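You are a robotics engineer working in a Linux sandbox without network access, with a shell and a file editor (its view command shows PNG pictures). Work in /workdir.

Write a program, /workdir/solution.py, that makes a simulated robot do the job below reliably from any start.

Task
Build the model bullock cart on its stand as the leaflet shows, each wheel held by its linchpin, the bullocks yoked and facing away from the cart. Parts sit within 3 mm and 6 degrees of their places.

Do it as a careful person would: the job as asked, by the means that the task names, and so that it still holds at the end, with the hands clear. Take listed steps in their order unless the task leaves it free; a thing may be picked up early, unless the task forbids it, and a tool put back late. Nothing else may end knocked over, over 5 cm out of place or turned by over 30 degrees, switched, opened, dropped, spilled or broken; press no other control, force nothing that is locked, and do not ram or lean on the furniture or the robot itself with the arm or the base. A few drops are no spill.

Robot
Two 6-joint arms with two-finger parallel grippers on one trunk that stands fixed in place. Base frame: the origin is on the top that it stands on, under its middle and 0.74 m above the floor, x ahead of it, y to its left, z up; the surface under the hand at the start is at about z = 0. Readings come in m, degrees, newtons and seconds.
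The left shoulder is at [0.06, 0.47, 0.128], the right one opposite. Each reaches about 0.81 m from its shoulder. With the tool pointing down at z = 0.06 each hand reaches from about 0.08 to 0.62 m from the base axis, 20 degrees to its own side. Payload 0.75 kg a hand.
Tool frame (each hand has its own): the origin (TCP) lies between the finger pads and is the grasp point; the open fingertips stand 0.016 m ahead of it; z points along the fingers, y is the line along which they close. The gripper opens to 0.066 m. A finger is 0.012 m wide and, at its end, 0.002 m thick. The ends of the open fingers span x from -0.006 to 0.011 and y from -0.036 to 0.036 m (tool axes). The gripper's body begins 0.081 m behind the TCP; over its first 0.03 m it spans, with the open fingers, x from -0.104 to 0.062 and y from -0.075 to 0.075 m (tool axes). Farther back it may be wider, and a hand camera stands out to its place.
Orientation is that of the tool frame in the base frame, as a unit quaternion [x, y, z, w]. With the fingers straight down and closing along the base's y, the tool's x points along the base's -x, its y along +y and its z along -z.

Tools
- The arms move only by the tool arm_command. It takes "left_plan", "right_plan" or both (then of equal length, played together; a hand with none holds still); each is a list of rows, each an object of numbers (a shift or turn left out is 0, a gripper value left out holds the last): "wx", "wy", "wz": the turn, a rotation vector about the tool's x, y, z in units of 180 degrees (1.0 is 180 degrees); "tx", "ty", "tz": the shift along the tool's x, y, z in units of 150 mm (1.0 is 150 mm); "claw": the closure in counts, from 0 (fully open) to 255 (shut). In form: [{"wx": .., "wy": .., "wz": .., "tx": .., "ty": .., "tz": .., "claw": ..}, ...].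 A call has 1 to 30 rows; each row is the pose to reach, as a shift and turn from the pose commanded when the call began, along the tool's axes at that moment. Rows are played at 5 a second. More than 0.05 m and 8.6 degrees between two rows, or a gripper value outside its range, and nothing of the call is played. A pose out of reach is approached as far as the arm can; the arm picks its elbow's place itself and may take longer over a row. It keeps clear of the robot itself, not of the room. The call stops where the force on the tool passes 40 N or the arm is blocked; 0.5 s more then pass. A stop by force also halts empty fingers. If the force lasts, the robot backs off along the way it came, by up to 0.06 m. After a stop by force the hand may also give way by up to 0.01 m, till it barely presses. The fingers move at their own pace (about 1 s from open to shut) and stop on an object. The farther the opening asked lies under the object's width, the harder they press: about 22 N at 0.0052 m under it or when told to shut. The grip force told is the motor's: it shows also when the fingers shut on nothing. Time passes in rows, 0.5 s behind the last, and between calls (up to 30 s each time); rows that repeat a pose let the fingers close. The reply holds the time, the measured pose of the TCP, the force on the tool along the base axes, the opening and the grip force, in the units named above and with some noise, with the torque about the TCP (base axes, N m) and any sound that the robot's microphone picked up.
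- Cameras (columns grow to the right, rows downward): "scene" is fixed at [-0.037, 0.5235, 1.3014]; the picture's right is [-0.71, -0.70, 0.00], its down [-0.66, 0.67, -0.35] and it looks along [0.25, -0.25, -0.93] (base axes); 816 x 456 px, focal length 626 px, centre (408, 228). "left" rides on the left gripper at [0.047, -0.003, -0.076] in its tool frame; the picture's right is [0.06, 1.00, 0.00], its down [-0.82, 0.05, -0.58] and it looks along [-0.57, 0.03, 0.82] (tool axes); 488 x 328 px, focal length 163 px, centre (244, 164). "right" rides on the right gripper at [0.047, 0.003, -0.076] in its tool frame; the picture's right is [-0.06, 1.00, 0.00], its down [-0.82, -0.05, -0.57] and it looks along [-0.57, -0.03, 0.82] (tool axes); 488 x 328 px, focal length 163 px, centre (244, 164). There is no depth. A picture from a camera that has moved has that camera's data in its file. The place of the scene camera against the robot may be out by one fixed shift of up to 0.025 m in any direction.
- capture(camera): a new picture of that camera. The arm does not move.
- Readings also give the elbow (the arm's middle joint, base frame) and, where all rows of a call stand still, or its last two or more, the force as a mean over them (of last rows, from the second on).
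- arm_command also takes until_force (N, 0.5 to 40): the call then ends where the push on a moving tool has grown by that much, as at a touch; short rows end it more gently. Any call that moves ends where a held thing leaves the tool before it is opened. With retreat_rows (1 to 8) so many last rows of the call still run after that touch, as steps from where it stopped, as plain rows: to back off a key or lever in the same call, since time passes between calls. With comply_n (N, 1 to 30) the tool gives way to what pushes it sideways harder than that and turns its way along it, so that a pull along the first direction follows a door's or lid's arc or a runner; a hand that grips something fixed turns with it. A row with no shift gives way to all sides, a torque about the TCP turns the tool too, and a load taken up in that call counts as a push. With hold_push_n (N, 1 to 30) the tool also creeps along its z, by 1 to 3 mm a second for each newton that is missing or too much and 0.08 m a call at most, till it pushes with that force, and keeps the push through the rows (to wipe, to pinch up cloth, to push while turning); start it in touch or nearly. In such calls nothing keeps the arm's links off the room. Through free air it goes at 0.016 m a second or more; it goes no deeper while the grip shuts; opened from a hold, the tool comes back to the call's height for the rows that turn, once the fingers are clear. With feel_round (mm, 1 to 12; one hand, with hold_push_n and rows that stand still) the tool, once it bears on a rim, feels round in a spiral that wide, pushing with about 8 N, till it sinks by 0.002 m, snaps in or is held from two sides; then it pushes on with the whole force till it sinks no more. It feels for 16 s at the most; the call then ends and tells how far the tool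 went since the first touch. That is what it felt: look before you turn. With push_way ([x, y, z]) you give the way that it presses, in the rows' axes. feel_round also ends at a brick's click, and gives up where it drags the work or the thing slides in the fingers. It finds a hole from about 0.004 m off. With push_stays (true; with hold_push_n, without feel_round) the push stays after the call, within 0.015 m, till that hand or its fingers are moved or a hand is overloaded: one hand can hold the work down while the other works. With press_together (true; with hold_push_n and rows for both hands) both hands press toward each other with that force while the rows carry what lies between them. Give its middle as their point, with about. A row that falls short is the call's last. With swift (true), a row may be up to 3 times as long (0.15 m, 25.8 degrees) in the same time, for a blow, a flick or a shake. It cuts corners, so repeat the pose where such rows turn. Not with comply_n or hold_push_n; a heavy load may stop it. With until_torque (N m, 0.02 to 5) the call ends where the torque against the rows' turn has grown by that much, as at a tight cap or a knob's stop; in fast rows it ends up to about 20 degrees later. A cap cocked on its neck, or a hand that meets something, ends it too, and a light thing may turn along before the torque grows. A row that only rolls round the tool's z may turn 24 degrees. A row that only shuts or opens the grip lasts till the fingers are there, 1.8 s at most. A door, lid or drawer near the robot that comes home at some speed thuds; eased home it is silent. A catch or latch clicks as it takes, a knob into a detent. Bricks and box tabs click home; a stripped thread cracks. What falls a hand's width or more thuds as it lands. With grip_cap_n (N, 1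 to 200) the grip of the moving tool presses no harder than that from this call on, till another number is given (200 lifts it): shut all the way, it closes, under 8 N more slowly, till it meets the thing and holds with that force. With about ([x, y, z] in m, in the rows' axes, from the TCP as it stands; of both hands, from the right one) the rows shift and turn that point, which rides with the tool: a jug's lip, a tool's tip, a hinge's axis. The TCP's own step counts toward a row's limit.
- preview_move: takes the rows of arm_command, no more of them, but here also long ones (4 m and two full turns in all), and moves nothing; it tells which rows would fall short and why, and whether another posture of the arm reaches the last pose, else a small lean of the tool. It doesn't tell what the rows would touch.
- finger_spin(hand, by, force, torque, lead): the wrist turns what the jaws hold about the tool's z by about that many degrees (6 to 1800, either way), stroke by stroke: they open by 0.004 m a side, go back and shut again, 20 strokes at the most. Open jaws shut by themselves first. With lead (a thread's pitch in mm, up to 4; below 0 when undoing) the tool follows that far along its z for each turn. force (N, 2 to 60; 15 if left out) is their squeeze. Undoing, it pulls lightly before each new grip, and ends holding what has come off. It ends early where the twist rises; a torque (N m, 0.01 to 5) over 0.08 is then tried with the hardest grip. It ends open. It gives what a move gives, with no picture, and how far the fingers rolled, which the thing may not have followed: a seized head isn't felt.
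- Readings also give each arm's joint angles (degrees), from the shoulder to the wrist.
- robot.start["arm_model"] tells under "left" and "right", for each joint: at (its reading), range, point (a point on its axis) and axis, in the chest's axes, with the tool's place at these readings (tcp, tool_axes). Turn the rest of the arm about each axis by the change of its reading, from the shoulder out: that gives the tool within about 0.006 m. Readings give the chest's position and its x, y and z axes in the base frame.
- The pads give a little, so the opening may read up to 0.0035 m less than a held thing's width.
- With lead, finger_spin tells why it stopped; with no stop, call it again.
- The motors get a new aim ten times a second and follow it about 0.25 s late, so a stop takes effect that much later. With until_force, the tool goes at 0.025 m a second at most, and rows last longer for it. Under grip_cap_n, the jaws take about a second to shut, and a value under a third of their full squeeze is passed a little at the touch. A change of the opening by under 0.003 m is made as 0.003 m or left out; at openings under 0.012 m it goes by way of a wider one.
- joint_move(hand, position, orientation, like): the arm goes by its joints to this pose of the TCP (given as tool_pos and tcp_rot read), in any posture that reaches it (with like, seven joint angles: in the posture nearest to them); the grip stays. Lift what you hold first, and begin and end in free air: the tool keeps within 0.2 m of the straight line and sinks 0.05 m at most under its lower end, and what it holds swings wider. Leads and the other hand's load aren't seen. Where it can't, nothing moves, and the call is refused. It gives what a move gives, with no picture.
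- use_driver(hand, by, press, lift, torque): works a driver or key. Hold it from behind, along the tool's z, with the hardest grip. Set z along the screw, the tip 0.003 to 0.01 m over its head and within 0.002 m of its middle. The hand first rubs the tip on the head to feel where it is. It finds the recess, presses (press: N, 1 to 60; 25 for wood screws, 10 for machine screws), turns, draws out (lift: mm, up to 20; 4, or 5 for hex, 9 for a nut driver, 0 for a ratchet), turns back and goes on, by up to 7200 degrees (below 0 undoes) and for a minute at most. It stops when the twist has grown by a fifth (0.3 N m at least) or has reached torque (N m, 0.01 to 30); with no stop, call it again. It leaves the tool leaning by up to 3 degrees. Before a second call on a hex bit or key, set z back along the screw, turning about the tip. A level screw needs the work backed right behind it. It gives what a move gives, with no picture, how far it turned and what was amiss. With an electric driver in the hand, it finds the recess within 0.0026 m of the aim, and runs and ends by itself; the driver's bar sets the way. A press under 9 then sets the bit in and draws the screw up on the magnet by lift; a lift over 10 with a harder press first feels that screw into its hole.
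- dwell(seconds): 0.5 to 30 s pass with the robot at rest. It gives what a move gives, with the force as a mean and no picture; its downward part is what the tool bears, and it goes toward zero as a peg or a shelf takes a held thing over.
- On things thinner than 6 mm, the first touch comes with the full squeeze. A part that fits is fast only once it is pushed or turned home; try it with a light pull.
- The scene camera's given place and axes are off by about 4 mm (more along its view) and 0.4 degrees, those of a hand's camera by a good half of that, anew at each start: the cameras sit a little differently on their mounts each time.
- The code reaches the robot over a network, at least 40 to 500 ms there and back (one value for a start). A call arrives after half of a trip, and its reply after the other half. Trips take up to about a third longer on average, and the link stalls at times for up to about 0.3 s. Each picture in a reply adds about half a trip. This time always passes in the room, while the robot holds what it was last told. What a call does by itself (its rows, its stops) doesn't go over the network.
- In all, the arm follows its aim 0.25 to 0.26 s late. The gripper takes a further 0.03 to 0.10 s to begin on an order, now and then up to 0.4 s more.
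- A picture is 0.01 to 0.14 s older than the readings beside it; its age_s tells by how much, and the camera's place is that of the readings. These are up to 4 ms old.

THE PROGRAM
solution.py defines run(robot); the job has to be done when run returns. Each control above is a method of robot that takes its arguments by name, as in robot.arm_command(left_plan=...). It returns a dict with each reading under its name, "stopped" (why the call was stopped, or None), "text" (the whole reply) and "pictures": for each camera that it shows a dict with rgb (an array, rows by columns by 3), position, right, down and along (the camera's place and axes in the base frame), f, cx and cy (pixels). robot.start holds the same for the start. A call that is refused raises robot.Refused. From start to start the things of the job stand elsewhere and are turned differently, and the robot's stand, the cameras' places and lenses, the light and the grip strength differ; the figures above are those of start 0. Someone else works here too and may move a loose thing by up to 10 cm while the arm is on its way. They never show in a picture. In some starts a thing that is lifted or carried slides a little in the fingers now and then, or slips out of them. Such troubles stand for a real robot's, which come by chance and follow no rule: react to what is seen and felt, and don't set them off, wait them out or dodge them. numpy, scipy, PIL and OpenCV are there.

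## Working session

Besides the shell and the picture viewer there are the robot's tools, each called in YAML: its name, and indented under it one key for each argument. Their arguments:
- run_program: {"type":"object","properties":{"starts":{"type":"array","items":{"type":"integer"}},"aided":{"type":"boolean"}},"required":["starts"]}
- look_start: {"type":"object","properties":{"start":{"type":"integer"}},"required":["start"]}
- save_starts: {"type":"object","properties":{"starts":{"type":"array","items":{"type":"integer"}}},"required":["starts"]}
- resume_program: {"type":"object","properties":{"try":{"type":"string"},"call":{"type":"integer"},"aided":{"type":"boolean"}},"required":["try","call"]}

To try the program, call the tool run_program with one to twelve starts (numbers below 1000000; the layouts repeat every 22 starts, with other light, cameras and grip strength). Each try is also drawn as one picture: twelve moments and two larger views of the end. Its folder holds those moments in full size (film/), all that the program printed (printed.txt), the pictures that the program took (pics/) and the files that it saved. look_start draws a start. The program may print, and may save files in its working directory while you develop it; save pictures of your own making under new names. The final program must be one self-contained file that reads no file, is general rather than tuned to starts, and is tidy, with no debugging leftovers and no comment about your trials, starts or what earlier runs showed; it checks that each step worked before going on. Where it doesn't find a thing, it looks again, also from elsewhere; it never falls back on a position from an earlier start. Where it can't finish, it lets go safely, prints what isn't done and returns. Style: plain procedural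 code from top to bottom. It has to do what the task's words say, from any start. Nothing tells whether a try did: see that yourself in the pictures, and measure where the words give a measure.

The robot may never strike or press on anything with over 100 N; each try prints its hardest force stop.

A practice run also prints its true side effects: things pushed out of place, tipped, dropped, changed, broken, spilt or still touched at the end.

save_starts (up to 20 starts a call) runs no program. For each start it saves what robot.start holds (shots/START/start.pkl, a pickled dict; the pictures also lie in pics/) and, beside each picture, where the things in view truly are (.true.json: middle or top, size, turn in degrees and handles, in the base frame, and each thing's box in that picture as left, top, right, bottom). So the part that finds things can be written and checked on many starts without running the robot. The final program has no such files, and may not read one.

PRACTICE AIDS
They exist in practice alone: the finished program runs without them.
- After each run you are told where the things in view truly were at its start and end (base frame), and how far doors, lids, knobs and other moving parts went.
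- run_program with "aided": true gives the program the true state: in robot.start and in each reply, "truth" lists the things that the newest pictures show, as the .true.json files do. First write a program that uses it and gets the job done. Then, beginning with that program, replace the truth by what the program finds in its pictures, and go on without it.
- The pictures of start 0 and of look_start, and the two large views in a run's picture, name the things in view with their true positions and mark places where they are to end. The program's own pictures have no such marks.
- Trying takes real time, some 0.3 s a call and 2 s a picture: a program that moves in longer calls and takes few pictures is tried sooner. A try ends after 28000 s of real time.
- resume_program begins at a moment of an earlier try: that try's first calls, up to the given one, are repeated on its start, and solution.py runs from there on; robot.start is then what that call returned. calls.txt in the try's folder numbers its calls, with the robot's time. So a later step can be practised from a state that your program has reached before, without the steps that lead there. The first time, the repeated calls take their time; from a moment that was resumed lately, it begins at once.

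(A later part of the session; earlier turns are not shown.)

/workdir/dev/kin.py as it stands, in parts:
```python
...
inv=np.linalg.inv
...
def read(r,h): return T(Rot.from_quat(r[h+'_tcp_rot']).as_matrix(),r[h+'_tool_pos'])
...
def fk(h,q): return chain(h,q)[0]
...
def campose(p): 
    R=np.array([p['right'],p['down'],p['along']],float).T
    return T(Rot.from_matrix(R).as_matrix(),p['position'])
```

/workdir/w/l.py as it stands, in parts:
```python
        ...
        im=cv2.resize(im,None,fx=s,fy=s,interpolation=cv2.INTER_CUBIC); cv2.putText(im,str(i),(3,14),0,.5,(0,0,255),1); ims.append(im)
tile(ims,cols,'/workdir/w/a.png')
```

```bash
cd /workdir/src; cat > p1_geometry.py <<'E'
import itertools
from types import SimpleNamespace as Record

import cv2
import numpy as np
from numpy.linalg import inv, norm
from scipy.spatial import cKDTree
from scipy.spatial.transform import Rotation

# ---------------------------------------------------------------- poses

MM, DEG = 1e-3, np.pi / 180
X, Y, Z = np.eye(3)


def frame(place=(0, 0, 0), axes=np.eye(3)):
    pose = np.eye(4)
    pose[:3, :3], pose[:3, 3] = axes, place
    return pose


def turn(axis, angle):
    return frame(axes=cv2.Rodrigues(np.asarray(axis, float) * angle)[0])


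def from_twist(twist):
    return frame(twist[:3], cv2.Rodrigues(np.array(twist[3:], float))[0])


def to_twist(pose):
    return np.r_[pose[:3, 3], Rotation.from_matrix(pose[:3, :3]).as_rotvec()]


def adjoint(pose):
    """Carries a twist from the pose's own axes into its parent's."""
    out = np.kron(np.eye(2), pose[:3, :3])
    out[:3, 3:] = np.cross(pose[:3, 3], pose[:3, :3].T).T
    return out


def apply(pose, points):
    return np.asarray(points) @ pose[:3, :3].T + pose[:3, 3]


def unit(vector):
    return vector / (norm(vector, axis=-1, keepdims=True) + 1e-12)


def spread(mm, degrees):
    """The covariance of a twist with these standard deviations."""
    return np.diag(np.r_[np.broadcast_to(mm, 3) * MM, np.broadcast_to(degrees, 3) * DEG] ** 2)


# ---------------------------------------------------------------- arm kinematics

SHOULDER = {"left": np.array([0.06, 0.47, 0.128]), "right": np.array([0.06, -0.47, 0.128])}
UPPER_ARM, FOREARM, HAND_LENGTH = np.array([0.06, 0, 0.3]), 0.3, 0.1997
FLANGE = turn(Y, np.pi / 2)[:3, :3]


def linkage(side, q):
    """The tool's pose, and a point on and the direction of each joint's axis."""
    axes, directions = np.eye(3), []
    points = [SHOULDER[side]]
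    links = (0 * X, UPPER_ARM, FOREARM * X, 0 * X, 0 * X, HAND_LENGTH * X)
    for angle, axis, link in zip(q, (Z, Y, Y, X, Y, X), links):
        directions.append(axes @ axis)
        axes = axes @ cv2.Rodrigues(axis * angle)[0]
        points.append(points[-1] + axes @ link)
    return frame(points[-1], axes @ FLANGE), np.array(points[:-1]), np.array(directions)


def tool_at(side, q):
    return linkage(side, q)[0]


def jacobian(side, q):
    """The tool's twist, in its own axes, for a turn of each joint."""
    tool, points, directions = linkage(side, q)
    axes = tool[:3, :3]
    return np.hstack([np.cross(directions, tool[:3, 3] - points) @ axes, directions @ axes]).T


def joints_at(side, tool):
    """Elbow-up joint angles for one tool pose or an array of them."""
    tx, ty, tz, place = (tool[..., :3, k] for k in range(4))
    wrist = place - HAND_LENGTH * tz - SHOULDER[side]
    far, upper = norm(wrist, axis=-1), norm(UPPER_ARM)
    rise = np.arcsin(wrist[..., 2] / far)
    at_shoulder = np.arccos(np.clip((upper**2 + far**2 - FOREARM**2) / (2 * upper * far), -1, 1))
    at_wrist = np.arccos(np.clip((FOREARM**2 + far**2 - upper**2) / (2 * FOREARM * far), -1, 1))
    waist, pitch = np.arctan2(wrist[..., 1], wrist[..., 0]), at_wrist - rise
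    shoulder = np.arctan2(UPPER_ARM[2], UPPER_ARM[0]) - rise - at_shoulder
    along = np.stack([np.cos(waist) * np.cos(pitch), np.sin(waist) * np.cos(pitch), -np.sin(pitch)], -1)
    across = np.stack([-np.sin(waist), np.cos(waist), 0 * waist], -1)
    roll = np.arctan2((across * tz).sum(-1), (np.cross(across, along) * tz).sum(-1))
    bend = np.arccos(np.clip((along * tz).sum(-1), -1, 1))
    spin = np.arctan2((along * ty).sum(-1), -(along * tx).sum(-1))
    return np.stack([waist, shoulder, pitch - shoulder, roll, bend, spin], -1)


# ---------------------------------------------------------------- convex solids
# A solid is given, in millimetres, as a stack of rings with equally many corners.


def box(x0, x1, y0, y1, z0, z1):
    return np.array([[(x0, y0, z), (x1, y0, z), (x1, y1, z), (x0, y1, z)] for z in (z0, z1)], float)


def lathe(outline, at=(0, 0, 0), axis=2, corners=20):
    """A round solid from (radius, height) pairs."""
    a = np.arange(corners) * 2 * np.pi / corners
    rings = np.array([np.c_[r * np.cos(a), r * np.sin(a), np.full(corners, h)] for r, h in outline])
    return np.roll(rings, axis + 1, -1) + at


def egg(at, radii, pitch=0):
    a = np.linspace(0.2, np.pi - 0.2, 8)
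    ball = lathe(zip(np.sin(a), -np.cos(a)), axis=0, corners=14)
    return apply(turn(Y, pitch * DEG), ball * radii) + at


def rod(start, end, start_radius, end_radius):
    way = np.subtract(end, start)
    axes = Rotation.align_vectors([way], [Z])[0].as_matrix()
    return apply(frame(start, axes), lathe([(start_radius, 0), (end_radius, norm(way))], corners=8))


def convex(rings):
    """The planes of a solid, and its edges with the normals of the faces at either side."""
    here = np.asarray(rings, float) * MM
    beside = np.roll(here, -1, 1)
    count, corners = here.shape[:2]
    middle = here.mean((0, 1))
    normals = np.vstack([np.cross(beside[1:] - here[:-1], here[1:] - beside[:-1]).reshape(-1, 3),
                         np.cross(here, beside).sum(1)[[0, -1]]])
    on_face = np.vstack([(here[1:] + here[:-1] + beside[1:] + beside[:-1]).reshape(-1, 3) / 4,
                         here.mean(1)[[0, -1]]])
    normals = unit(normals) * np.sign(((on_face - middle) * normals).sum(1))[:, None]
    sides = np.arange((count - 1) * corners).reshape(-1, corners)
    faces = np.vstack([np.full(corners, sides.size), sides, np.full(corners, sides.size + 1)])
    return Record(rings=here, normals=normals, offsets=(normals * on_face).sum(1),
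                  middle=middle, radius=norm(here - middle, axis=2).max(),
                  starts=np.vstack([here.reshape(-1, 3), here[:-1].reshape(-1, 3)]),
                  ends=np.vstack([beside.reshape(-1, 3), here[1:].reshape(-1, 3)]),
                  face_a=normals[np.r_[faces[:-1].ravel(), sides.ravel()]],
                  face_b=normals[np.r_[faces[1:].ravel(), np.roll(sides, 1, 1).ravel()]])


def surface_points(rings, spacing):
    """Points that cover the surface of a solid."""
    ends = [np.broadcast_to(rings[k].mean(0), rings[:1].shape) for k in (0, -1)]
    grid = np.vstack([ends[0], rings, ends[1]])
    grid = np.hstack([grid, grid[:, :1]])
    for _ in range(2):
        steps = np.ceil(norm(np.diff(grid, axis=0), axis=2).max(1) / spacing).astype(int)
        strips = [np.linspace(a, b, n, endpoint=False) for a, b, n in zip(grid, grid[1:], steps)]
        grid = np.vstack(strips + [grid[-1:]]).swapaxes(0, 1)
    points = grid.reshape(-1, 3)
    return points[np.unique(np.round(points / spacing * 1.3), axis=0, return_index=True)[1]]


SMOOTH, CREASE, HOLE = range(3)


def shape(*pieces):
    """A rigid shape from (paint, rings, holes...) pieces. One without paint only blocks the view."""
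    solids, edges = [], []
    for paint, rings, *holes in pieces:
        solid = convex(rings)
        solid.paint, solid.holes = paint, [convex(hole) for hole in holes]
        solids.append(solid)
        for body in [solid] + solid.holes:
            sharp = (body.face_a * body.face_b).sum(1) < 0.6
            kind = np.where(sharp, CREASE if body is solid else HOLE, SMOOTH)
            used = (sharp | (body is solid)) & bool(paint)
            columns = body.starts, body.ends, body.face_a, body.face_b, kind, np.full(len(kind), paint)
            edges.append([column[used] for column in columns])
    starts, ends, face_a, face_b, kind, paint = map(np.concatenate, zip(*edges))
    middles, radii = np.array([s.middle for s in solids]), np.array([s.radius for s in solids])
    corners = np.vstack([s.rings.reshape(-1, 3) for s in solids])
    middle = (corners.min(0) + corners.max(0)) / 2
    return Record(solids=solids, middles=middles, radii=radii, corners=corners, middle=middle,
                  radius=norm(corners - middle, axis=1).max(), starts=starts, ends=ends,
                  face_a=face_a, face_b=face_b, kind=kind, paint=paint)
E
cat > p3_edges.py <<'E'


# ---------------------------------------------------------------- fitting a shape to a picture
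# In this part a "pose" is that of a shape in the camera's frame.

# Hue (degrees), saturation and brightness between which a pixel shows a paint.
PAINTS = {
    "red": ((-14, 9), (0.5, 2), (0.12, 2)),
    "orange": ((8, 31), (0.55, 2), (0.3, 2)),
    "brass": ((24, 52), (0.6, 2), (0.2, 2)),
    "yellow": ((43, 68), (0.42, 2), (0.25, 2)),
    "green": ((95, 165), (0.28, 2), (0.06, 2)),
    "blue": ((205, 250), (0.3, 2), (0.1, 2)),
    "pink": ((-45, -12), (0.3, 2), (0.2, 2)),
    "pine": ((31, 60), (0.12, 0.56), (0.35, 2)),
    "white": ((-999, 999), (-1, 0.2), (0.4, 2)),
    "grey": ((-999, 999), (-1, 0.17), (0.2, 0.92)),
    "black": ((-999, 999), (-1, 0.45), (-1, 0.4)),
}


def likeness(picture, paint):
    """For each pixel, how well its colour suits the paint, from 0 to 1."""
    if paint not in picture.paints:
        hue, saturation, value = cv2.split(cv2.cvtColor(picture.rgb / 255, cv2.COLOR_RGB2HSV))
        like = np.ones_like(hue)
        for level, (low, high), soft in zip(((hue + 80) % 360 - 80, saturation, value),
                                            PAINTS.get(paint, ()), (5, 0.1, 0.1)):
            like *= np.clip(0.5 + np.minimum(level - low, high - level) / soft, 0, 1)
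        picture.paints[paint] = like
    return picture.paints[paint]


def pixels(picture, points):
    return points[..., :2] / np.maximum(points[..., 2:], 1e-3) * picture.f + picture.centre


def in_frame(picture, uv, border=3):
    return ((uv > border) & (uv < np.array(picture.rgb.shape[1::-1]) - border)).all(-1)


def read_at(image, uv):
    return cv2.remap(image, uv.astype(np.float32), None, cv2.INTER_LINEAR, borderMode=cv2.BORDER_REPLICATE)


def crossing(solid, eye, rays, grown):
    """Where rays enter and leave a solid, as fractions of their length."""
    slope = rays @ solid.normals.T + 1e-13
    at = (solid.offsets + grown - solid.normals @ eye) / slope
    return np.where(slope < 0, at, -9).max(1), np.where(slope > 0, at, 9).min(1)


def hidden(form, pose, points, halo=0.0):
    """Which points lie behind a shape, or within an angle of its outline."""
    eye, rays = -pose[:3, 3] @ pose[:3, :3], points @ pose[:3, :3]
    length, middles = norm(rays, axis=1), form.middles - eye
    distance, ahead = norm(middles, axis=1), unit(rays) @ middles.T
    grown = distance * halo if halo else np.full(len(distance), -0.15 * MM)
    nearest = np.clip(ahead, 0, length[:, None])
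    close = distance**2 - 2 * nearest * ahead + nearest**2 < (form.radii + 2 * abs(grown)) ** 2
    behind = np.zeros(len(points), bool)
    for k in np.flatnonzero(close.any(0)):
        solid, i = form.solids[k], np.flatnonzero(close[:, k] & ~behind)
        enter, leave = crossing(solid, eye, rays[i], grown[k])
        leave = np.minimum(leave, 1 - (0.2 * MM + 3 * max(grown[k], 0)) / length[i])
        hit = (enter < leave) & (leave > 0)
        for hole in solid.holes:
            opens, closes = crossing(hole, eye, rays[i], abs(grown[k]) + 0.01 * MM)
            hit &= (opens > enter) | (closes < leave)
        behind[i[hit]] = True
    return behind


def outline(picture, form, pose, blockers, step=2.5):
    """Points, some pixels apart, along the edges of a shape that the camera sees."""
    to_eye = -pose[:3, 3] @ pose[:3, :3] - form.starts
    seen_a, seen_b = (to_eye * form.face_a).sum(1) > 0, (to_eye * form.face_b).sum(1) > 0
    rim = (seen_a != seen_b) & (form.kind != HOLE)
    starts, ends = apply(pose, form.starts), apply(pose, form.ends)
    edge = np.flatnonzero((rim | (form.kind == HOLE) | (form.kind == CREASE) & seen_a)
                          & (np.maximum(starts[:, 2], ends[:, 2]) > 0.02))
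    a, b = starts[edge], ends[edge]
    cut = a + (b - a) * ((0.02 - a[:, 2:]) / (b[:, 2:] - a[:, 2:] + 1e-12))
    a, b = np.where(a[:, 2:] < 0.02, cut, a), np.where(b[:, 2:] < 0.02, cut, b)
    run = pixels(picture, b) - pixels(picture, a)
    marks = np.r_[0, np.cumsum(norm(run, axis=1))]
    along = np.arange(step / 2, marks[-1], step)
    i = np.searchsorted(marks, along) - 1
    part = ((along - marks[i]) / (marks[i + 1] - marks[i]))[:, None]
    points = a[i] + (b - a)[i] * part * a[i, 2:] / (part * a[i, 2:] + (1 - part) * b[i, 2:])
    keep = np.flatnonzero(in_frame(picture, pixels(picture, points)))
    keep = keep[~hidden(form, pose, points[keep])]
    for other, where in blockers:
        keep = keep[~hidden(other, where, points[keep], 1.5 / picture.f)]
    points, edge, normal = points[keep], edge[i[keep]], unit(run[i[keep]])[:, ::-1] * (1, -1)
    slope = np.c_[normal, -(normal * points[:, :2]).sum(1) / points[:, 2]] * picture.f / points[:, 2:]
    slope = slope @ pose[:3, :3]
    outward = np.where((slope * (form.face_a + form.face_b)[edge]).sum(1) < 0, -1, 1)[:, None]
    slope = np.c_[slope, np.cross(apply(inv(pose), points), slope)] * outward
    return Record(points=points, uv=pixels(picture, points), normal=normal * outward, slope=slope,
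                  rim=rim[edge], paint=form.paint[edge], edge=edge)


def across(edges, offsets, aside=0.0):
    """Pixel positions on lines across the edges."""
    start = edges.uv + aside * edges.normal[:, ::-1] * (1, -1)
    return start[:, None] + np.asarray(offsets)[:, None] * edges.normal[:, None]


def painted(picture, edges, offsets):
    """How well the pixels across each edge suit that edge's paint."""
    uv = across(edges, offsets)
    like = np.zeros(uv.shape[:2])
    for paint in set(edges.paint):
        like[edges.paint == paint] = read_at(likeness(picture, paint), uv[edges.paint == paint])
    return like


def contrast(picture, edges, reach, step):
    """Offsets across the edges, and the colour change per pixel at each."""
    offsets, lag = np.arange(-reach - 1, reach + 1.01, step), round(1 / step)
    colour = sum(read_at(picture.rgb, across(edges, offsets, aside)) for aside in (-1, 0, 1)) / 3
    return (offsets[lag:] + offsets[:-lag]) / 2, norm(colour[:, lag:] - colour[:, :-lag], axis=2)


def rough_fit(picture, form, pose, doubt, blockers):
    """The pose within the doubt whose edges lie best on the picture's, by a shrinking random search."""
    edges = outline(picture, form, pose, blockers, 2.5 if form.radius < 0.03 else 5)
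    if len(edges.uv) < 8:
        return pose
    root = np.linalg.cholesky(doubt + 1e-14 * np.eye(6))
    slope = edges.slope @ root
    wide = min(np.percentile(norm(slope, axis=1), 90), 10)
    offsets, change = contrast(picture, edges, int(3 * wide) + 3, 1)
    merit = np.minimum(change / 14, 1) * (change >= 0.9 * cv2.dilate(change, np.ones((1, 3))))
    inside, outside = painted(picture, edges, offsets - 1.5), painted(picture, edges, offsets + 1.5)
    merit *= np.where(edges.rim[:, None], 0.45 + 0.4 * inside + 0.15 * inside * (1 - outside), 0.6)
    chance = np.random.default_rng(0)
    tries = chance.normal(size=(1200, 6)) * 1.2
    tries[0] = 0
    for blur in np.geomspace(max(wide / 2, 1.3), 0.9, 5):
        table = (merit[:, :, None] * np.exp(-0.5 * ((offsets[:, None] - offsets) / blur) ** 2)).max(1)
        table[:, [0, -1]] = 0
        column = np.clip(np.rint(tries @ slope.T - offsets[0]).astype(int), 0, len(offsets) - 1)
        score = 80 * table[np.arange(len(table)), column].mean(1) - 0.5 * (tries**2).sum(1)
        best = tries[np.argsort(-score)[:20]]
        jitter = chance.normal(size=(800, 6)) * chance.uniform(0.1, 1, (800, 1)) * blur / max(wide, 1.5)
        tries = np.vstack([best, np.repeat(best, 40, 0) + jitter])
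    return pose @ from_twist(root @ best[0])


def match_edges(picture, edges, reach):
    """For each edge point, how far off the picture's edge is and how far that can be trusted."""
    offsets, change = contrast(picture, edges, reach, 0.25)
    before, here, after = change[:, :-2], change[:, 1:-1], change[:, 2:]
    merit = ((here >= before) & (here > after)) * np.minimum(here, 25) ** 0.7
    merit *= np.exp(-((offsets[1:-1] / reach) ** 2))
    at = np.arange(len(merit)), merit.argmax(1)
    bend = np.minimum(before[at] - 2 * here[at] + after[at], -1e-6)
    trust = np.clip((here[at] - 3) / 9, 0, 1) * (merit[at] > 0)
    return offsets[1:-1][at[1]] + 0.125 * (before[at] - after[at]) / bend, trust


def crowded(edges):
    """Edge points with a second edge so close beside them that the two blur into one."""
    i, j = cKDTree(edges.uv).query_pairs(3, output_type="ndarray").T
    apart = abs(((edges.uv[i] - edges.uv[j]) * edges.normal[i]).sum(1))
    twin = (abs((edges.normal[i] * edges.normal[j]).sum(1)) > 0.93) & (apart > 0.5) & (apart < 2.3)
    return np.isin(np.arange(len(edges.uv)), np.r_[i[twin], j[twin]])


def fine_fit(picture, form, pose, expected, doubt, blockers):
    """Least-squares fit of the edges: the pose, its normal equations and how well it is borne out."""
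    prior = np.diag(np.full(7, 1 / 0.25**2))
    prior[:6, :6] = inv(doubt + 1e-14 * np.eye(6))
    for reach in (3.5, 2.2, 1.5):
        edges = outline(picture, form, pose, blockers, 1.5 if form.radius < 0.03 else 2.5)
        if len(edges.uv) < 12:
            return None
        error, trust = match_edges(picture, edges, reach)
        base = trust * np.where(crowded(edges), 0.3, 2)
        # The seventh unknown is how much fatter the outline looks than it is.
        slope, step = np.c_[edges.slope, edges.rim], np.zeros(7)
        pull = prior @ np.r_[to_twist(inv(expected) @ pose), 0]
        for scale in np.array([2, 1.4, 1, 1]) * reach / 3.2:
            weighted = slope.T * base / (1 + ((error - slope @ step) / scale) ** 2) ** 2
            step = np.linalg.solve(weighted @ slope + prior, weighted @ error - pull)
        anchor, pose = pose, pose @ from_twist(step[:6])
    matrix, vector = weighted @ slope, weighted @ error
    share = matrix[:6, 6] / (matrix[6, 6] + prior[6, 6])
    edges.good = (trust > 0.25) & (abs(error - slope @ step) < 0.8)
    shown = edges.rim if edges.rim.any() else ~edges.rim
    return Record(pose=pose, anchor=anchor, edges=edges, count=int(edges.good.sum()),
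                  matrix=matrix[:6, :6] - np.outer(share, matrix[6, :6]), vector=vector[:6] - share * vector[6],
                  support=edges.good[shown].mean(),
                  colour=painted(picture, edges, (-2.5, -1.5)).max(1)[shown].mean())
E
cat > /workdir/dev/lib.py <<'E'
import glob,pickle,sys,time
for _f in sorted(glob.glob('/workdir/src/p*.py')): exec(compile(open(_f).read(),_f,'exec'))
np.set_printoptions(precision=2,suppress=True,linewidth=200)
U6=np.array([1e3,1e3,1e3,57.3,57.3,57.3])
def mkpic(p):
    R=Rotation.from_matrix(np.array([p['right'],p['down'],p['along']],float).T).as_matrix()
    return Record(rgb=p['rgb'].astype(np.float32),f=p['f'],centre=np.array([p['cx']-.5,p['cy']-.5]),paints={},given=frame(p['position'],R))
def draw(pic,EE,s=2,crop=None,text='',r=None):
    im=cv2.resize(pic.rgb[...,::-1].astype(np.uint8),None,fx=s,fy=s,interpolation=cv2.INTER_CUBIC)
    for E in EE:
        for i,p in enumerate(E.uv):
            ok=E.good[i] if hasattr(E,'good') else None
            cv2.circle(im,tuple(int(round(x)) for x in((p+.5)*s-.5)*16),int(16*(r or 0.5+s/8)),(255,255,0) if ok is None else (0,255,0) if ok else (255,0,255),-1,cv2.LINE_AA,4)
    if crop is not None:
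        c=[int(max(0,v)*s) for v in crop]; im=im[c[1]:c[3],c[0]:c[2]].copy()
    if im.size==0: im=np.zeros((20,20,3),np.uint8)
    cv2.putText(im,text,(3,14),0,.5,(0,0,0),3); cv2.putText(im,text,(3,14),0,.5,(255,255,255),1)
    return im
def tile(ims,cols,out='/workdir/w/a.png'):
    ims=list(ims); H=max(i.shape[0] for i in ims); W=max(i.shape[1] for i in ims)
    ims=[cv2.copyMakeBorder(i,0,H-i.shape[0],0,W-i.shape[1],0) for i in ims]
    while len(ims)%cols: ims.append(ims[0]*0)
    cv2.imwrite(out,np.vstack([np.hstack(ims[i:i+cols]) for i in range(0,len(ims),cols)]))
def zoom(pic,EE,size=380,text='',pad=8,centre=None):
    uv=np.vstack([E.uv for E in (centre or EE)]); c=(uv.min(0)+uv.max(0))/2; h=np.ptp(uv,axis=0).max()/2+pad; s=size/2/h
    M=np.array([[s,0,size/2-s*c[0]],[0,s,size/2-s*c[1]]]); im=cv2.warpAffine(pic.rgb[...,::-1].astype(np.uint8),M,(size,size),flags=cv2.INTER_CUBIC)
    for E in EE:
        for i,p in enumerate(E.uv):
            ok=E.good[i] if hasattr(E,'good') else None
            cv2.circle(im,tuple(int(round(x)) for x in(M@[*p,1])*16),16,(255,255,0) if ok is None else (0,255,0) if ok else (255,0,255),-1,cv2.LINE_AA,4)
    cv2.putText(im,text,(3,14),0,.5,(0,0,0),3); cv2.putText(im,text,(3,14),0,.5,(255,255,255),1)
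    return im
E
cat > /workdir/dev/par.py <<'E'
from lib import *
class P(dict):
    __getattr__=dict.__getitem__
PAR={}; FN={}
def reg(name,**p):
    def d(f): PAR[name]=p; FN[name]=lambda q:f(P(q)); return f
    return d
@reg('stand',pz=14,p0=41.5,p1=102.5,pyi=20.5,pyo=43.5,pd=6,bx0=-100,bx1=-20,bw=18,bz0=48,bz1=66,ax=-65,az=56,cw=8,cl=34,cz0=48,cz1=64,ar=4,al=70,g0=-88,g1=-45,gr=3.8,kx0=-90,kx1=-30,kw=7.5)
def _(p):
    return shape(('grey',box(-135,135,-80,80,0,p.pz),box(p.p0,p.p1,p.pyi,p.pyo,p.pd,p.pz),box(p.p0,p.p1,-p.pyo,-p.pyi,p.pd,p.pz)),
      ('brown',box(p.bx0,p.bx1,-p.bw,p.bw,p.bz0,p.bz1)),('brown',box(p.ax-p.cw,p.ax+p.cw,-p.cl,p.cl,p.cz0,p.cz1)),
      ('black',box(p.kx0,p.kx1,-p.kw,p.kw,p.pz,p.bz0)),('',lathe([(2,-p.al),(p.ar,3-p.al),(p.ar,p.al-3),(2,p.al)],(p.ax,0,p.az),1)),
      *[('brown',lathe([(p.gr,p.bz1),(p.gr,77),(p.gr-1,79)],(g,0,0))) for g in(p.g0,p.g1)])
@reg('board',hx=140,hy=130,t=14)
def _(p): return shape(('pine',box(-p.hx,p.hx,-p.hy,p.hy,0,p.t)))
@reg('finger',xa=7.4,xb=-1.9,zt=16.3,y0=.3,k=.1,ka=.21,kb=.255,t0=1.,ko=.4)
def _(p):
    def sec(z,out=None):
        d=p.zt-z; a,b,i=p.xa+p.ka*d,p.xb-p.kb*d,p.y0+p.k*d; o=out or p.y0+p.t0+p.ko*d
        return [(b,i,z),(a,i,z),(a,o,z),(b,o,z)]
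    return [('black',np.array([sec(p.zt),sec(-25)])),('',np.array([sec(-24.5),sec(-42,26),sec(-58,26)])),('',lathe([(9,7.3),(9,26.5)],(16.3,0,-51),1,12)),('',box(-19,18.5,7.6,26,-81,-57))]
def fingers(p,gap):
    return shape(*[(c,(r+[0,gap*500,0])*[1,s,1]) for s in(1,-1) for c,r in FN['finger'](p)])
@reg('wheel',R=39.5,t=4.,ri=32.5,hr=9.,hl=10.,br=4.7)
def _(p):
    return shape(('red',lathe([(p.R,-p.t),(p.R,p.t)],corners=48),lathe([(p.ri,-p.t),(p.ri,p.t)],corners=48)),('',lathe([(p.ri-1,-1.5),(p.ri-1,1.5)])),
      ('red',lathe([(p.hr,-p.hl),(p.hr,p.hl)]),lathe([(p.br,-p.hl),(p.br,p.hl)])))
@reg('pin',r0=.7,z0=2.5,r1=1.5,z1=14.,r2=2.5,z2=21.,r3=4.5,z3=23.,r4=6.,z4=33.5,r5=3.2,L=37.)
def _(p):
    return shape(('brass',lathe([(p.r0,0),(p.r1,p.z0),(p.r1,p.z1)])),('brass',lathe([(p.r2,p.z1),(p.r2,p.z2)])),('brass',lathe([(p.r3,p.z2),(p.r4,p.z3),(p.r4,p.z4),(p.r5,p.L)])))
@reg('doll',r0=5.,z0=2.,r1=7.,z1=22.,r2=5.,z2=26.,fz=31.,fr=6.,tz=36.,tr=7.,th=5.)
def _(p):
    return shape(('green',lathe([(p.r0,0),(p.r1,p.z0),(p.r1,p.z1),(p.r2,p.z2)])),('skin',egg((0,0,p.fz),(p.fr,p.fr,p.fr),90)),('green',egg((0,0,p.tz),(p.th,p.tr,p.tr),90)))
@reg('yoke',hl=45.,w=6.5,h=10.,br=5.,bx=45.,hr=3.8)
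def _(p):
    return shape(('orange',box(-p.w,p.w,-p.hl,p.hl,0,p.h),lathe([(p.hr,0),(p.hr,p.h)])),*[('orange',egg((0,s*p.bx,5),(p.br,p.br,p.br))) for s in(1,-1)])
E
cd /workdir/dev; cat > c1.py <<'E'
from par import *
LL=pickle.load(open('../runs/008_start0/log.pkl','rb'))
seen={}
for e in LL:
    for t in e.get('truth') or []:
        seen.setdefault((t['name'],round(t['centre'][0],2),round(t['centre'][1],2)),t)
for k,t in seen.items(): print({a:b for a,b in t.items() if a not in('box',)})
import kin
q=np.array([.3,.2,-.1,.4,1.2,-2.]); print(abs(kin.fk('left',q)-tool_at('left',q)).max(),joints_at('left',tool_at('left',q)))
E
python3 c1.py
```

```text
{'name': 'cart stand', 'centre': [0.328, 0.199, 0.04], 'size': [0.16, 0.27, 0.079], 'yaw': -86.0, 'tilt': 0, 'foot_top_z': [0.0, 0.079]}
{'name': 'cart wheel', 'centre': [0.405, 0.525, 0.044], 'size': [0.079, 0.079, 0.02], 'yaw': 0.0, 'tilt': 90, 'foot_top_z': [0.004, 0.083]}
{'name': 'brass linchpin', 'centre': [0.191, 0.578, 0.006], 'size': [0.012, 0.012, 0.037], 'yaw': 168.0, 'tilt': 90, 'foot_top_z': [0.0, 0.012]}
{'name': 'cart side rail', 'centre': [0.416, -0.087, 0.026], 'size': [0.005, 0.092, 0.043], 'yaw': -91.0, 'tilt': 0, 'foot_top_z': [0.004, 0.047]}
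{'name': 'cart wheel', 'centre': [0.405, 0.45, 0.044], 'size': [0.079, 0.079, 0.02], 'yaw': 0.0, 'tilt': 90, 'foot_top_z': [0.004, 0.083]}
{'name': 'brass linchpin', 'centre': [0.265, 0.47, 0.023], 'size': [0.012, 0.012, 0.037], 'yaw': -90.0, 'tilt': 0, 'foot_top_z': [0.004, 0.041]}
{'name': 'cart side rail', 'centre': [0.415, -0.142, 0.026], 'size': [0.005, 0.092, 0.043], 'yaw': -91.0, 'tilt': 0, 'foot_top_z': [0.004, 0.047]}
{'name': 'white toy bullock', 'centre': [0.394, 0.37, 0.047], 'size': [0.024, 0.09, 0.085], 'yaw': -90.0, 'tilt': 0, 'foot_top_z': [0.004, 0.089]}
{'name': 'black toy bullock', 'centre': [0.417, -0.027, 0.047], 'size': [0.024, 0.09, 0.085], 'yaw': -91.0, 'tilt': 0, 'foot_top_z': [0.004, 0.089]}
{'name': 'cart bed', 'centre': [0.354, 0.04, 0.035], 'size': [0.056, 0.231, 0.026], 'yaw': -91.0, 'tilt': 0, 'foot_top_z': [0.022, 0.048]}
{'name': 'cart yoke', 'centre': [0.266, -0.088, 0.027], 'size': [0.1, 0.013, 0.01], 'yaw': -91.0, 'tilt': 0, 'foot_top_z': [0.022, 0.032]}
{'name': 'yellow plug', 'centre': [0.259, -0.392, 0.02], 'size': [0.012, 0.012, 0.048], 'yaw': -90.0, 'tilt': 90, 'foot_top_z': [0.014, 0.026]}
{'name': 'yellow plug', 'centre': [0.259, -0.434, 0.02], 'size': [0.012, 0.012, 0.048], 'yaw': -90.0, 'tilt': 90, 'foot_top_z': [0.014, 0.026]}
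{'name': 'yellow lead', 'centre': [0.381, -0.413, 0.016], 'corners': [[0.282, -0.392, 0.02], [0.282, -0.434, 0.02], [0.462, -0.429, 0.016], [0.464, -0.4, 0.016]], 'top_z': 0.02}
{'name': 'green cloth', 'centre': [0.388, -0.278, 0.024], 'corners': [[0.304, -0.326, 0.002], [0.485, -0.333, 0.007], [0.487, -0.255, 0.001], [0.307, -0.245, 0.009]], 'top_z': 0.063, 'own_corners': [[0.387, -0.268, 0.001], [0.304, -0.326, 0.002], [0.439, -0.246, 0.033], [0.515, -0.295, 0.001]], 'lies_open': 0.17}
{'name': 'green plug', 'centre': [0.259, -0.476, 0.02], 'size': [0.012, 0.012, 0.048], 'yaw': -90.0, 'tilt': 90, 'foot_top_z': [0.014, 0.026]}
{'name': 'green peg doll', 'centre': [0.183, 0.403, 0.021], 'size': [0.014, 0.014, 0.041], 'yaw': -133.0, 'tilt': 0, 'foot_top_z': [0.0, 0.041]}
{'name': 'cart leaflet', 'centre': [0.607, 0.179, 0.133], 'size': [0.42, 0.193, 0.265], 'yaw': -91.0, 'tilt': 0, 'foot_top_z': [0.0, 0.265]}
{'name': 'cart wheel board', 'centre': [0.345, 0.45, 0.007], 'size': [0.26, 0.28, 0.014], 'yaw': -90.0, 'tilt': 0, 'foot_top_z': [0.0, 0.014]}
{'name': 'white lead', 'centre': [0.381, 0.725, 0.016], 'corners': [[0.282, 0.746, 0.02], [0.282, 0.704, 0.02], [0.464, 0.706, 0.016], [0.464, 0.738, 0.016]], 'top_z': 0.02}
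{'name': 'white plug', 'centre': [0.259, 0.704, 0.02], 'size': [0.012, 0.012, 0.048], 'yaw': -90.0, 'tilt': 90, 'foot_top_z': [0.014, 0.026]}
{'name': 'white plug', 'centre': [0.259, 0.746, 0.02], 'size': [0.012, 0.012, 0.048], 'yaw': -90.0, 'tilt': 90, 'foot_top_z': [0.014, 0.026]}
{'name': 'red plug', 'centre': [0.259, 0.784, 0.02], 'size': [0.012, 0.012, 0.048], 'yaw': -90.0, 'tilt': 90, 'foot_top_z': [0.014, 0.026]}
{'name': 'cart body board', 'centre': [0.347, -0.04, 0.011], 'size': [0.26, 0.28, 0.022], 'yaw': -91.0, 'tilt': 0, 'foot_top_z': [0.0, 0.022]}
0.0 [ 0.3  0.2 -0.1  0.4  1.2 -2. ]
```

```bash
cd /workdir/src; cat > p4_filter.py <<'E'


# ---------------------------------------------------------------- what is where
# One Kalman filter holds the pose of every body (hands, cameras, things) and the errors of the
# joint readings. A body's pose is kept in the frame of its parent: a hand, the stand or none.

world = Record()
WOBBLE = spread(0.3, 0.12)


def new_states(doubt):
    size = len(world.doubt)
    world.doubt = np.pad(world.doubt, (0, 6))
    world.doubt[size:, size:] = doubt
    return slice(size, size + 6)


def new_body(name, form, pose, doubt, parent=None):
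    body = Record(name=name, form=form, pose=pose, parent=parent, slot=new_states(doubt), side=None, known=True)
    world.bodies.append(body)
    return body


def locate(body):
    """A body's pose in the base frame, and its twist per unit of each state of the filter."""
    above, slope = locate(body.parent) if body.parent else (frame(), np.zeros((6, len(world.doubt))))
    if body.side:
        above = tool_at(body.side, body.joints + body.offsets)
        slope[:, body.offset_slot] = jacobian(body.side, body.joints + body.offsets)
    slope = adjoint(inv(body.pose)) @ slope
    slope[:, body.slot] += np.eye(6)
    return above @ body.pose, slope


def place_of(body):
    return locate(body)[0]


def relative(base, body):
    """As locate, but in the frame of another body."""
    (base_pose, base_slope), (pose, slope) = locate(base), locate(body)
    pose = inv(base_pose) @ pose
    return pose, slope - adjoint(inv(pose)) @ base_slope


def shift_states(change):
    for body in world.bodies:
        body.pose = body.pose @ from_twist(change[body.slot])
        if body.side:
            body.offsets = body.offsets + change[body.offset_slot]


def blend(measure, matrix, vector):
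    """Takes in normal equations for a twist; measure() gives that twist and its slope."""
    done = np.zeros(len(world.doubt))
    for _ in range(3):
        twist, slope = measure()
        gain = world.doubt @ slope.T @ inv(np.eye(6) + matrix @ slope @ world.doubt @ slope.T)
        change = gain @ (vector + matrix @ (slope @ done - twist))
        shift_states(change - done)
        done = change
    doubt = world.doubt - gain @ matrix @ slope @ world.doubt
    world.doubt = (doubt + doubt.T) / 2


def loosen(body, doubt, about=None):
    """Adds doubt, given in the frame about (else the body's own), to the pose of a body."""
    carry = np.eye(6) if about is None else adjoint(inv(place_of(body)) @ about)
    world.doubt[body.slot, body.slot] += carry @ doubt @ carry.T


def attach(body, parent):
    """Makes a body, where it is now, ride with a new parent."""
    body.pose, slope = relative(parent, body) if parent else locate(body)
    body.parent = parent
    carry = np.eye(len(world.doubt))
    carry[body.slot] = slope
    world.doubt = carry @ world.doubt @ carry.T


def set_joints(arm, joints):
    """New readings. The part of their error that depends on the posture fades into a new one."""
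    kept = np.exp(-abs(joints - arm.joints).sum() / 1.0 - 0.01)
    arm.joints, arm.pose = joints, from_twist(kept * to_twist(arm.pose))
    world.doubt[arm.slot] *= kept
    world.doubt[:, arm.slot] *= kept
    world.doubt[arm.slot, arm.slot] += (1 - kept**2) * WOBBLE


def take_fit(picture, body, fit):
    """Takes a fit into the filter, trusting it no further than the model and the lens allow."""
    middle = fit.edges.points.mean(0)
    distance = norm(middle) / MM
    sight = frame(middle, Rotation.align_vectors([middle], [Z])[0].as_matrix())
    carry = adjoint(inv(fit.anchor) @ sight)
    floor = carry @ spread(distance * np.array([6e-4, 6e-4, 2e-3]), 0.08) @ carry.T
    weight = 1 / (1 + fit.count / 300)
    soften = inv(np.eye(6) + weight * fit.matrix @ floor) * weight

    def measure():
        pose, slope = relative(picture.arm.camera, body)
        return to_twist(inv(fit.anchor) @ pose), slope

    blend(measure, soften @ fit.matrix, soften @ fit.vector)


def blockers_in(picture, but):
    """The shapes, with their poses in the camera's frame, that may hide the body but."""
    view = inv(place_of(picture.arm.camera))
    return [(body.form, view @ place_of(body)) for body in world.bodies
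            if body.form and body.known and body is not but]


def fit_body(picture, body):
    """Fits a body near where the filter expects it."""
    expected, slope = relative(picture.arm.camera, body)
    doubt, blockers = slope @ world.doubt @ slope.T, blockers_in(picture, body)
    edges, pose = outline(picture, body.form, expected, blockers, 3), expected
    if len(edges.uv) < 10:
        return None
    if ((edges.slope @ doubt) * edges.slope).sum(1).max() > 1.0:
        pose = rough_fit(picture, body.form, pose, doubt, blockers)
    fit = fine_fit(picture, body.form, pose, expected, doubt, blockers)
    if fit:
        off = to_twist(inv(expected) @ fit.pose)
        fit.surprise = off @ np.linalg.solve(doubt + spread(0.1, 0.05), off)
    return fit
E
cd ../dev; cat > cal.py <<'E'
from par import *
MOUNT={'left':[0.04705,-0.0027,-0.0752,-0.48996,-0.46076,1.45931],'right':[0.04705,0.0028,-0.0766,-0.46829,-0.49793,1.57509]}
def setup():
    world.doubt=np.zeros((0,0)); world.bodies=[]; world.arms={}
    for h in SHOULDER:
        a=new_body(h,None,frame(),WOBBLE); a.side=h; a.joints=np.zeros(6); a.offsets=np.zeros(6)
        a.offset_slot=new_states(np.diag((np.array([1.5,.8,.8,4,1,1.5])*DEG)**2)); a.gap=None
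        a.mount=from_twist(np.array(MOUNT[h])); a.camera=new_body(h+'cam',None,a.mount,spread(2,.2),a); world.arms[h]=a
def load(e,use='cam'):
    for h,a in world.arms.items():
        r=e['r']; T=frame(r[h+'_tool_pos'],Rotation.from_quat(r[h+'_tcp_rot']).as_matrix())
        if h==e['cam']:
            pic=mkpic(e['pic']); pic.arm=a
            if use=='cam': T=pic.given@inv(a.mount)
        set_joints(a,joints_at(h,T))
        if a.gap!=r[h+'_finger_gap']: a.gap=r[h+'_finger_gap']; a.form=fingers(PAR['finger'],a.gap)
    return pic
def Rz(d): return turn(Z,d*DEG)[:3,:3]
if __name__=='__main__':
  for use in('cam','tool'):
    LL=pickle.load(open('../runs/008_start0/log.pkl','rb')); setup(); flat=spread((.5,.5,.3),(.05,.05,.4))
    st=new_body('stand',FN['stand'](PAR['stand']),frame((.328,.199,0),Rz(184)),flat)
    B=[st]+[new_body('board',FN['board'](PAR['board']),frame(p,Rz(y)),flat) for p,y in(((.345,.45,0),0),((.347,-.04,0),-1))]
    ims=[]; out={}; D=[]
    for i,e in enumerate(LL):
        if e['kind']!='pic' or e['cam']=='scene': continue
        pic=load(e,use); EE=[]; txt=f'{i} '; c0=place_of(pic.arm.camera)
        for b in B:
            f=fit_body(pic,b)
            if f and f.count>30:
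                EE.append(f.edges); txt+=f'{f.support:.2f}/{f.colour:.2f}/{f.surprise:.0f} '
                if f.support>.5 and f.surprise<40: take_fit(pic,b,f)
        out[i]=place_of(pic.arm.camera); D.append(to_twist(inv(c0)@out[i])*U6)
        if len(D)%9==1: ims.append(draw(pic,EE,1.1,text=txt))
    print(use,1.48*np.median(abs(np.array(D)),0))
    for a in world.arms.values(): print(a.offsets/DEG,to_twist(inv(a.mount)@a.camera.pose)*U6)
    for b in B: print(b.pose[:3,3]*1e3,to_twist(b.pose)[3:]/DEG)
    if use=='cam': tile(ims[:12],3); pickle.dump((out,[b.pose for b in B],{h:(a.offsets,a.camera.pose) for h,a in world.arms.items()}),open('../w/cal8.pkl','wb'))
E
time python3 cal.py
```

```text
cam [0.19 0.17 0.13 0.05 0.05 0.06]
[-1.89  0.25 -0.37  4.44  0.02  0.67] [-3.27  0.83 -0.03 -0.06 -0.04  0.02]
[-0.24  0.17 -0.39  0.73  0.82  1.24] [ 0.87 -0.86  1.43 -0.06  0.05  0.05]
[326.84 200.39   1.25] [   0.08    0.02 -176.21]
[345.39 451.09  -0.99] [-0.06 -0.05 -0.36]
[345.64 -38.56  -0.15] [-0.08 -0.04 -1.53]
tool [0.19 0.18 0.12 0.05 0.07 0.07]
[-1.87  0.27 -0.32  4.46 -0.02  0.64] [-3.43  1.1  -0.23 -0.06 -0.04  0.03]
[-0.28  0.03 -0.32  0.76  0.89  1.15] [ 0.9  -1.22  2.01 -0.09  0.06  0.05]
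[327.38 199.86   1.37] [   0.12    0.02 -176.2 ]
[345.89 450.51  -0.85] [-0.07 -0.07 -0.34]
[346.12 -39.04  -0.04] [-0.08 -0.07 -1.55]
real	0m9.964s
user	0m14.177s
sys	0m0.240s
```

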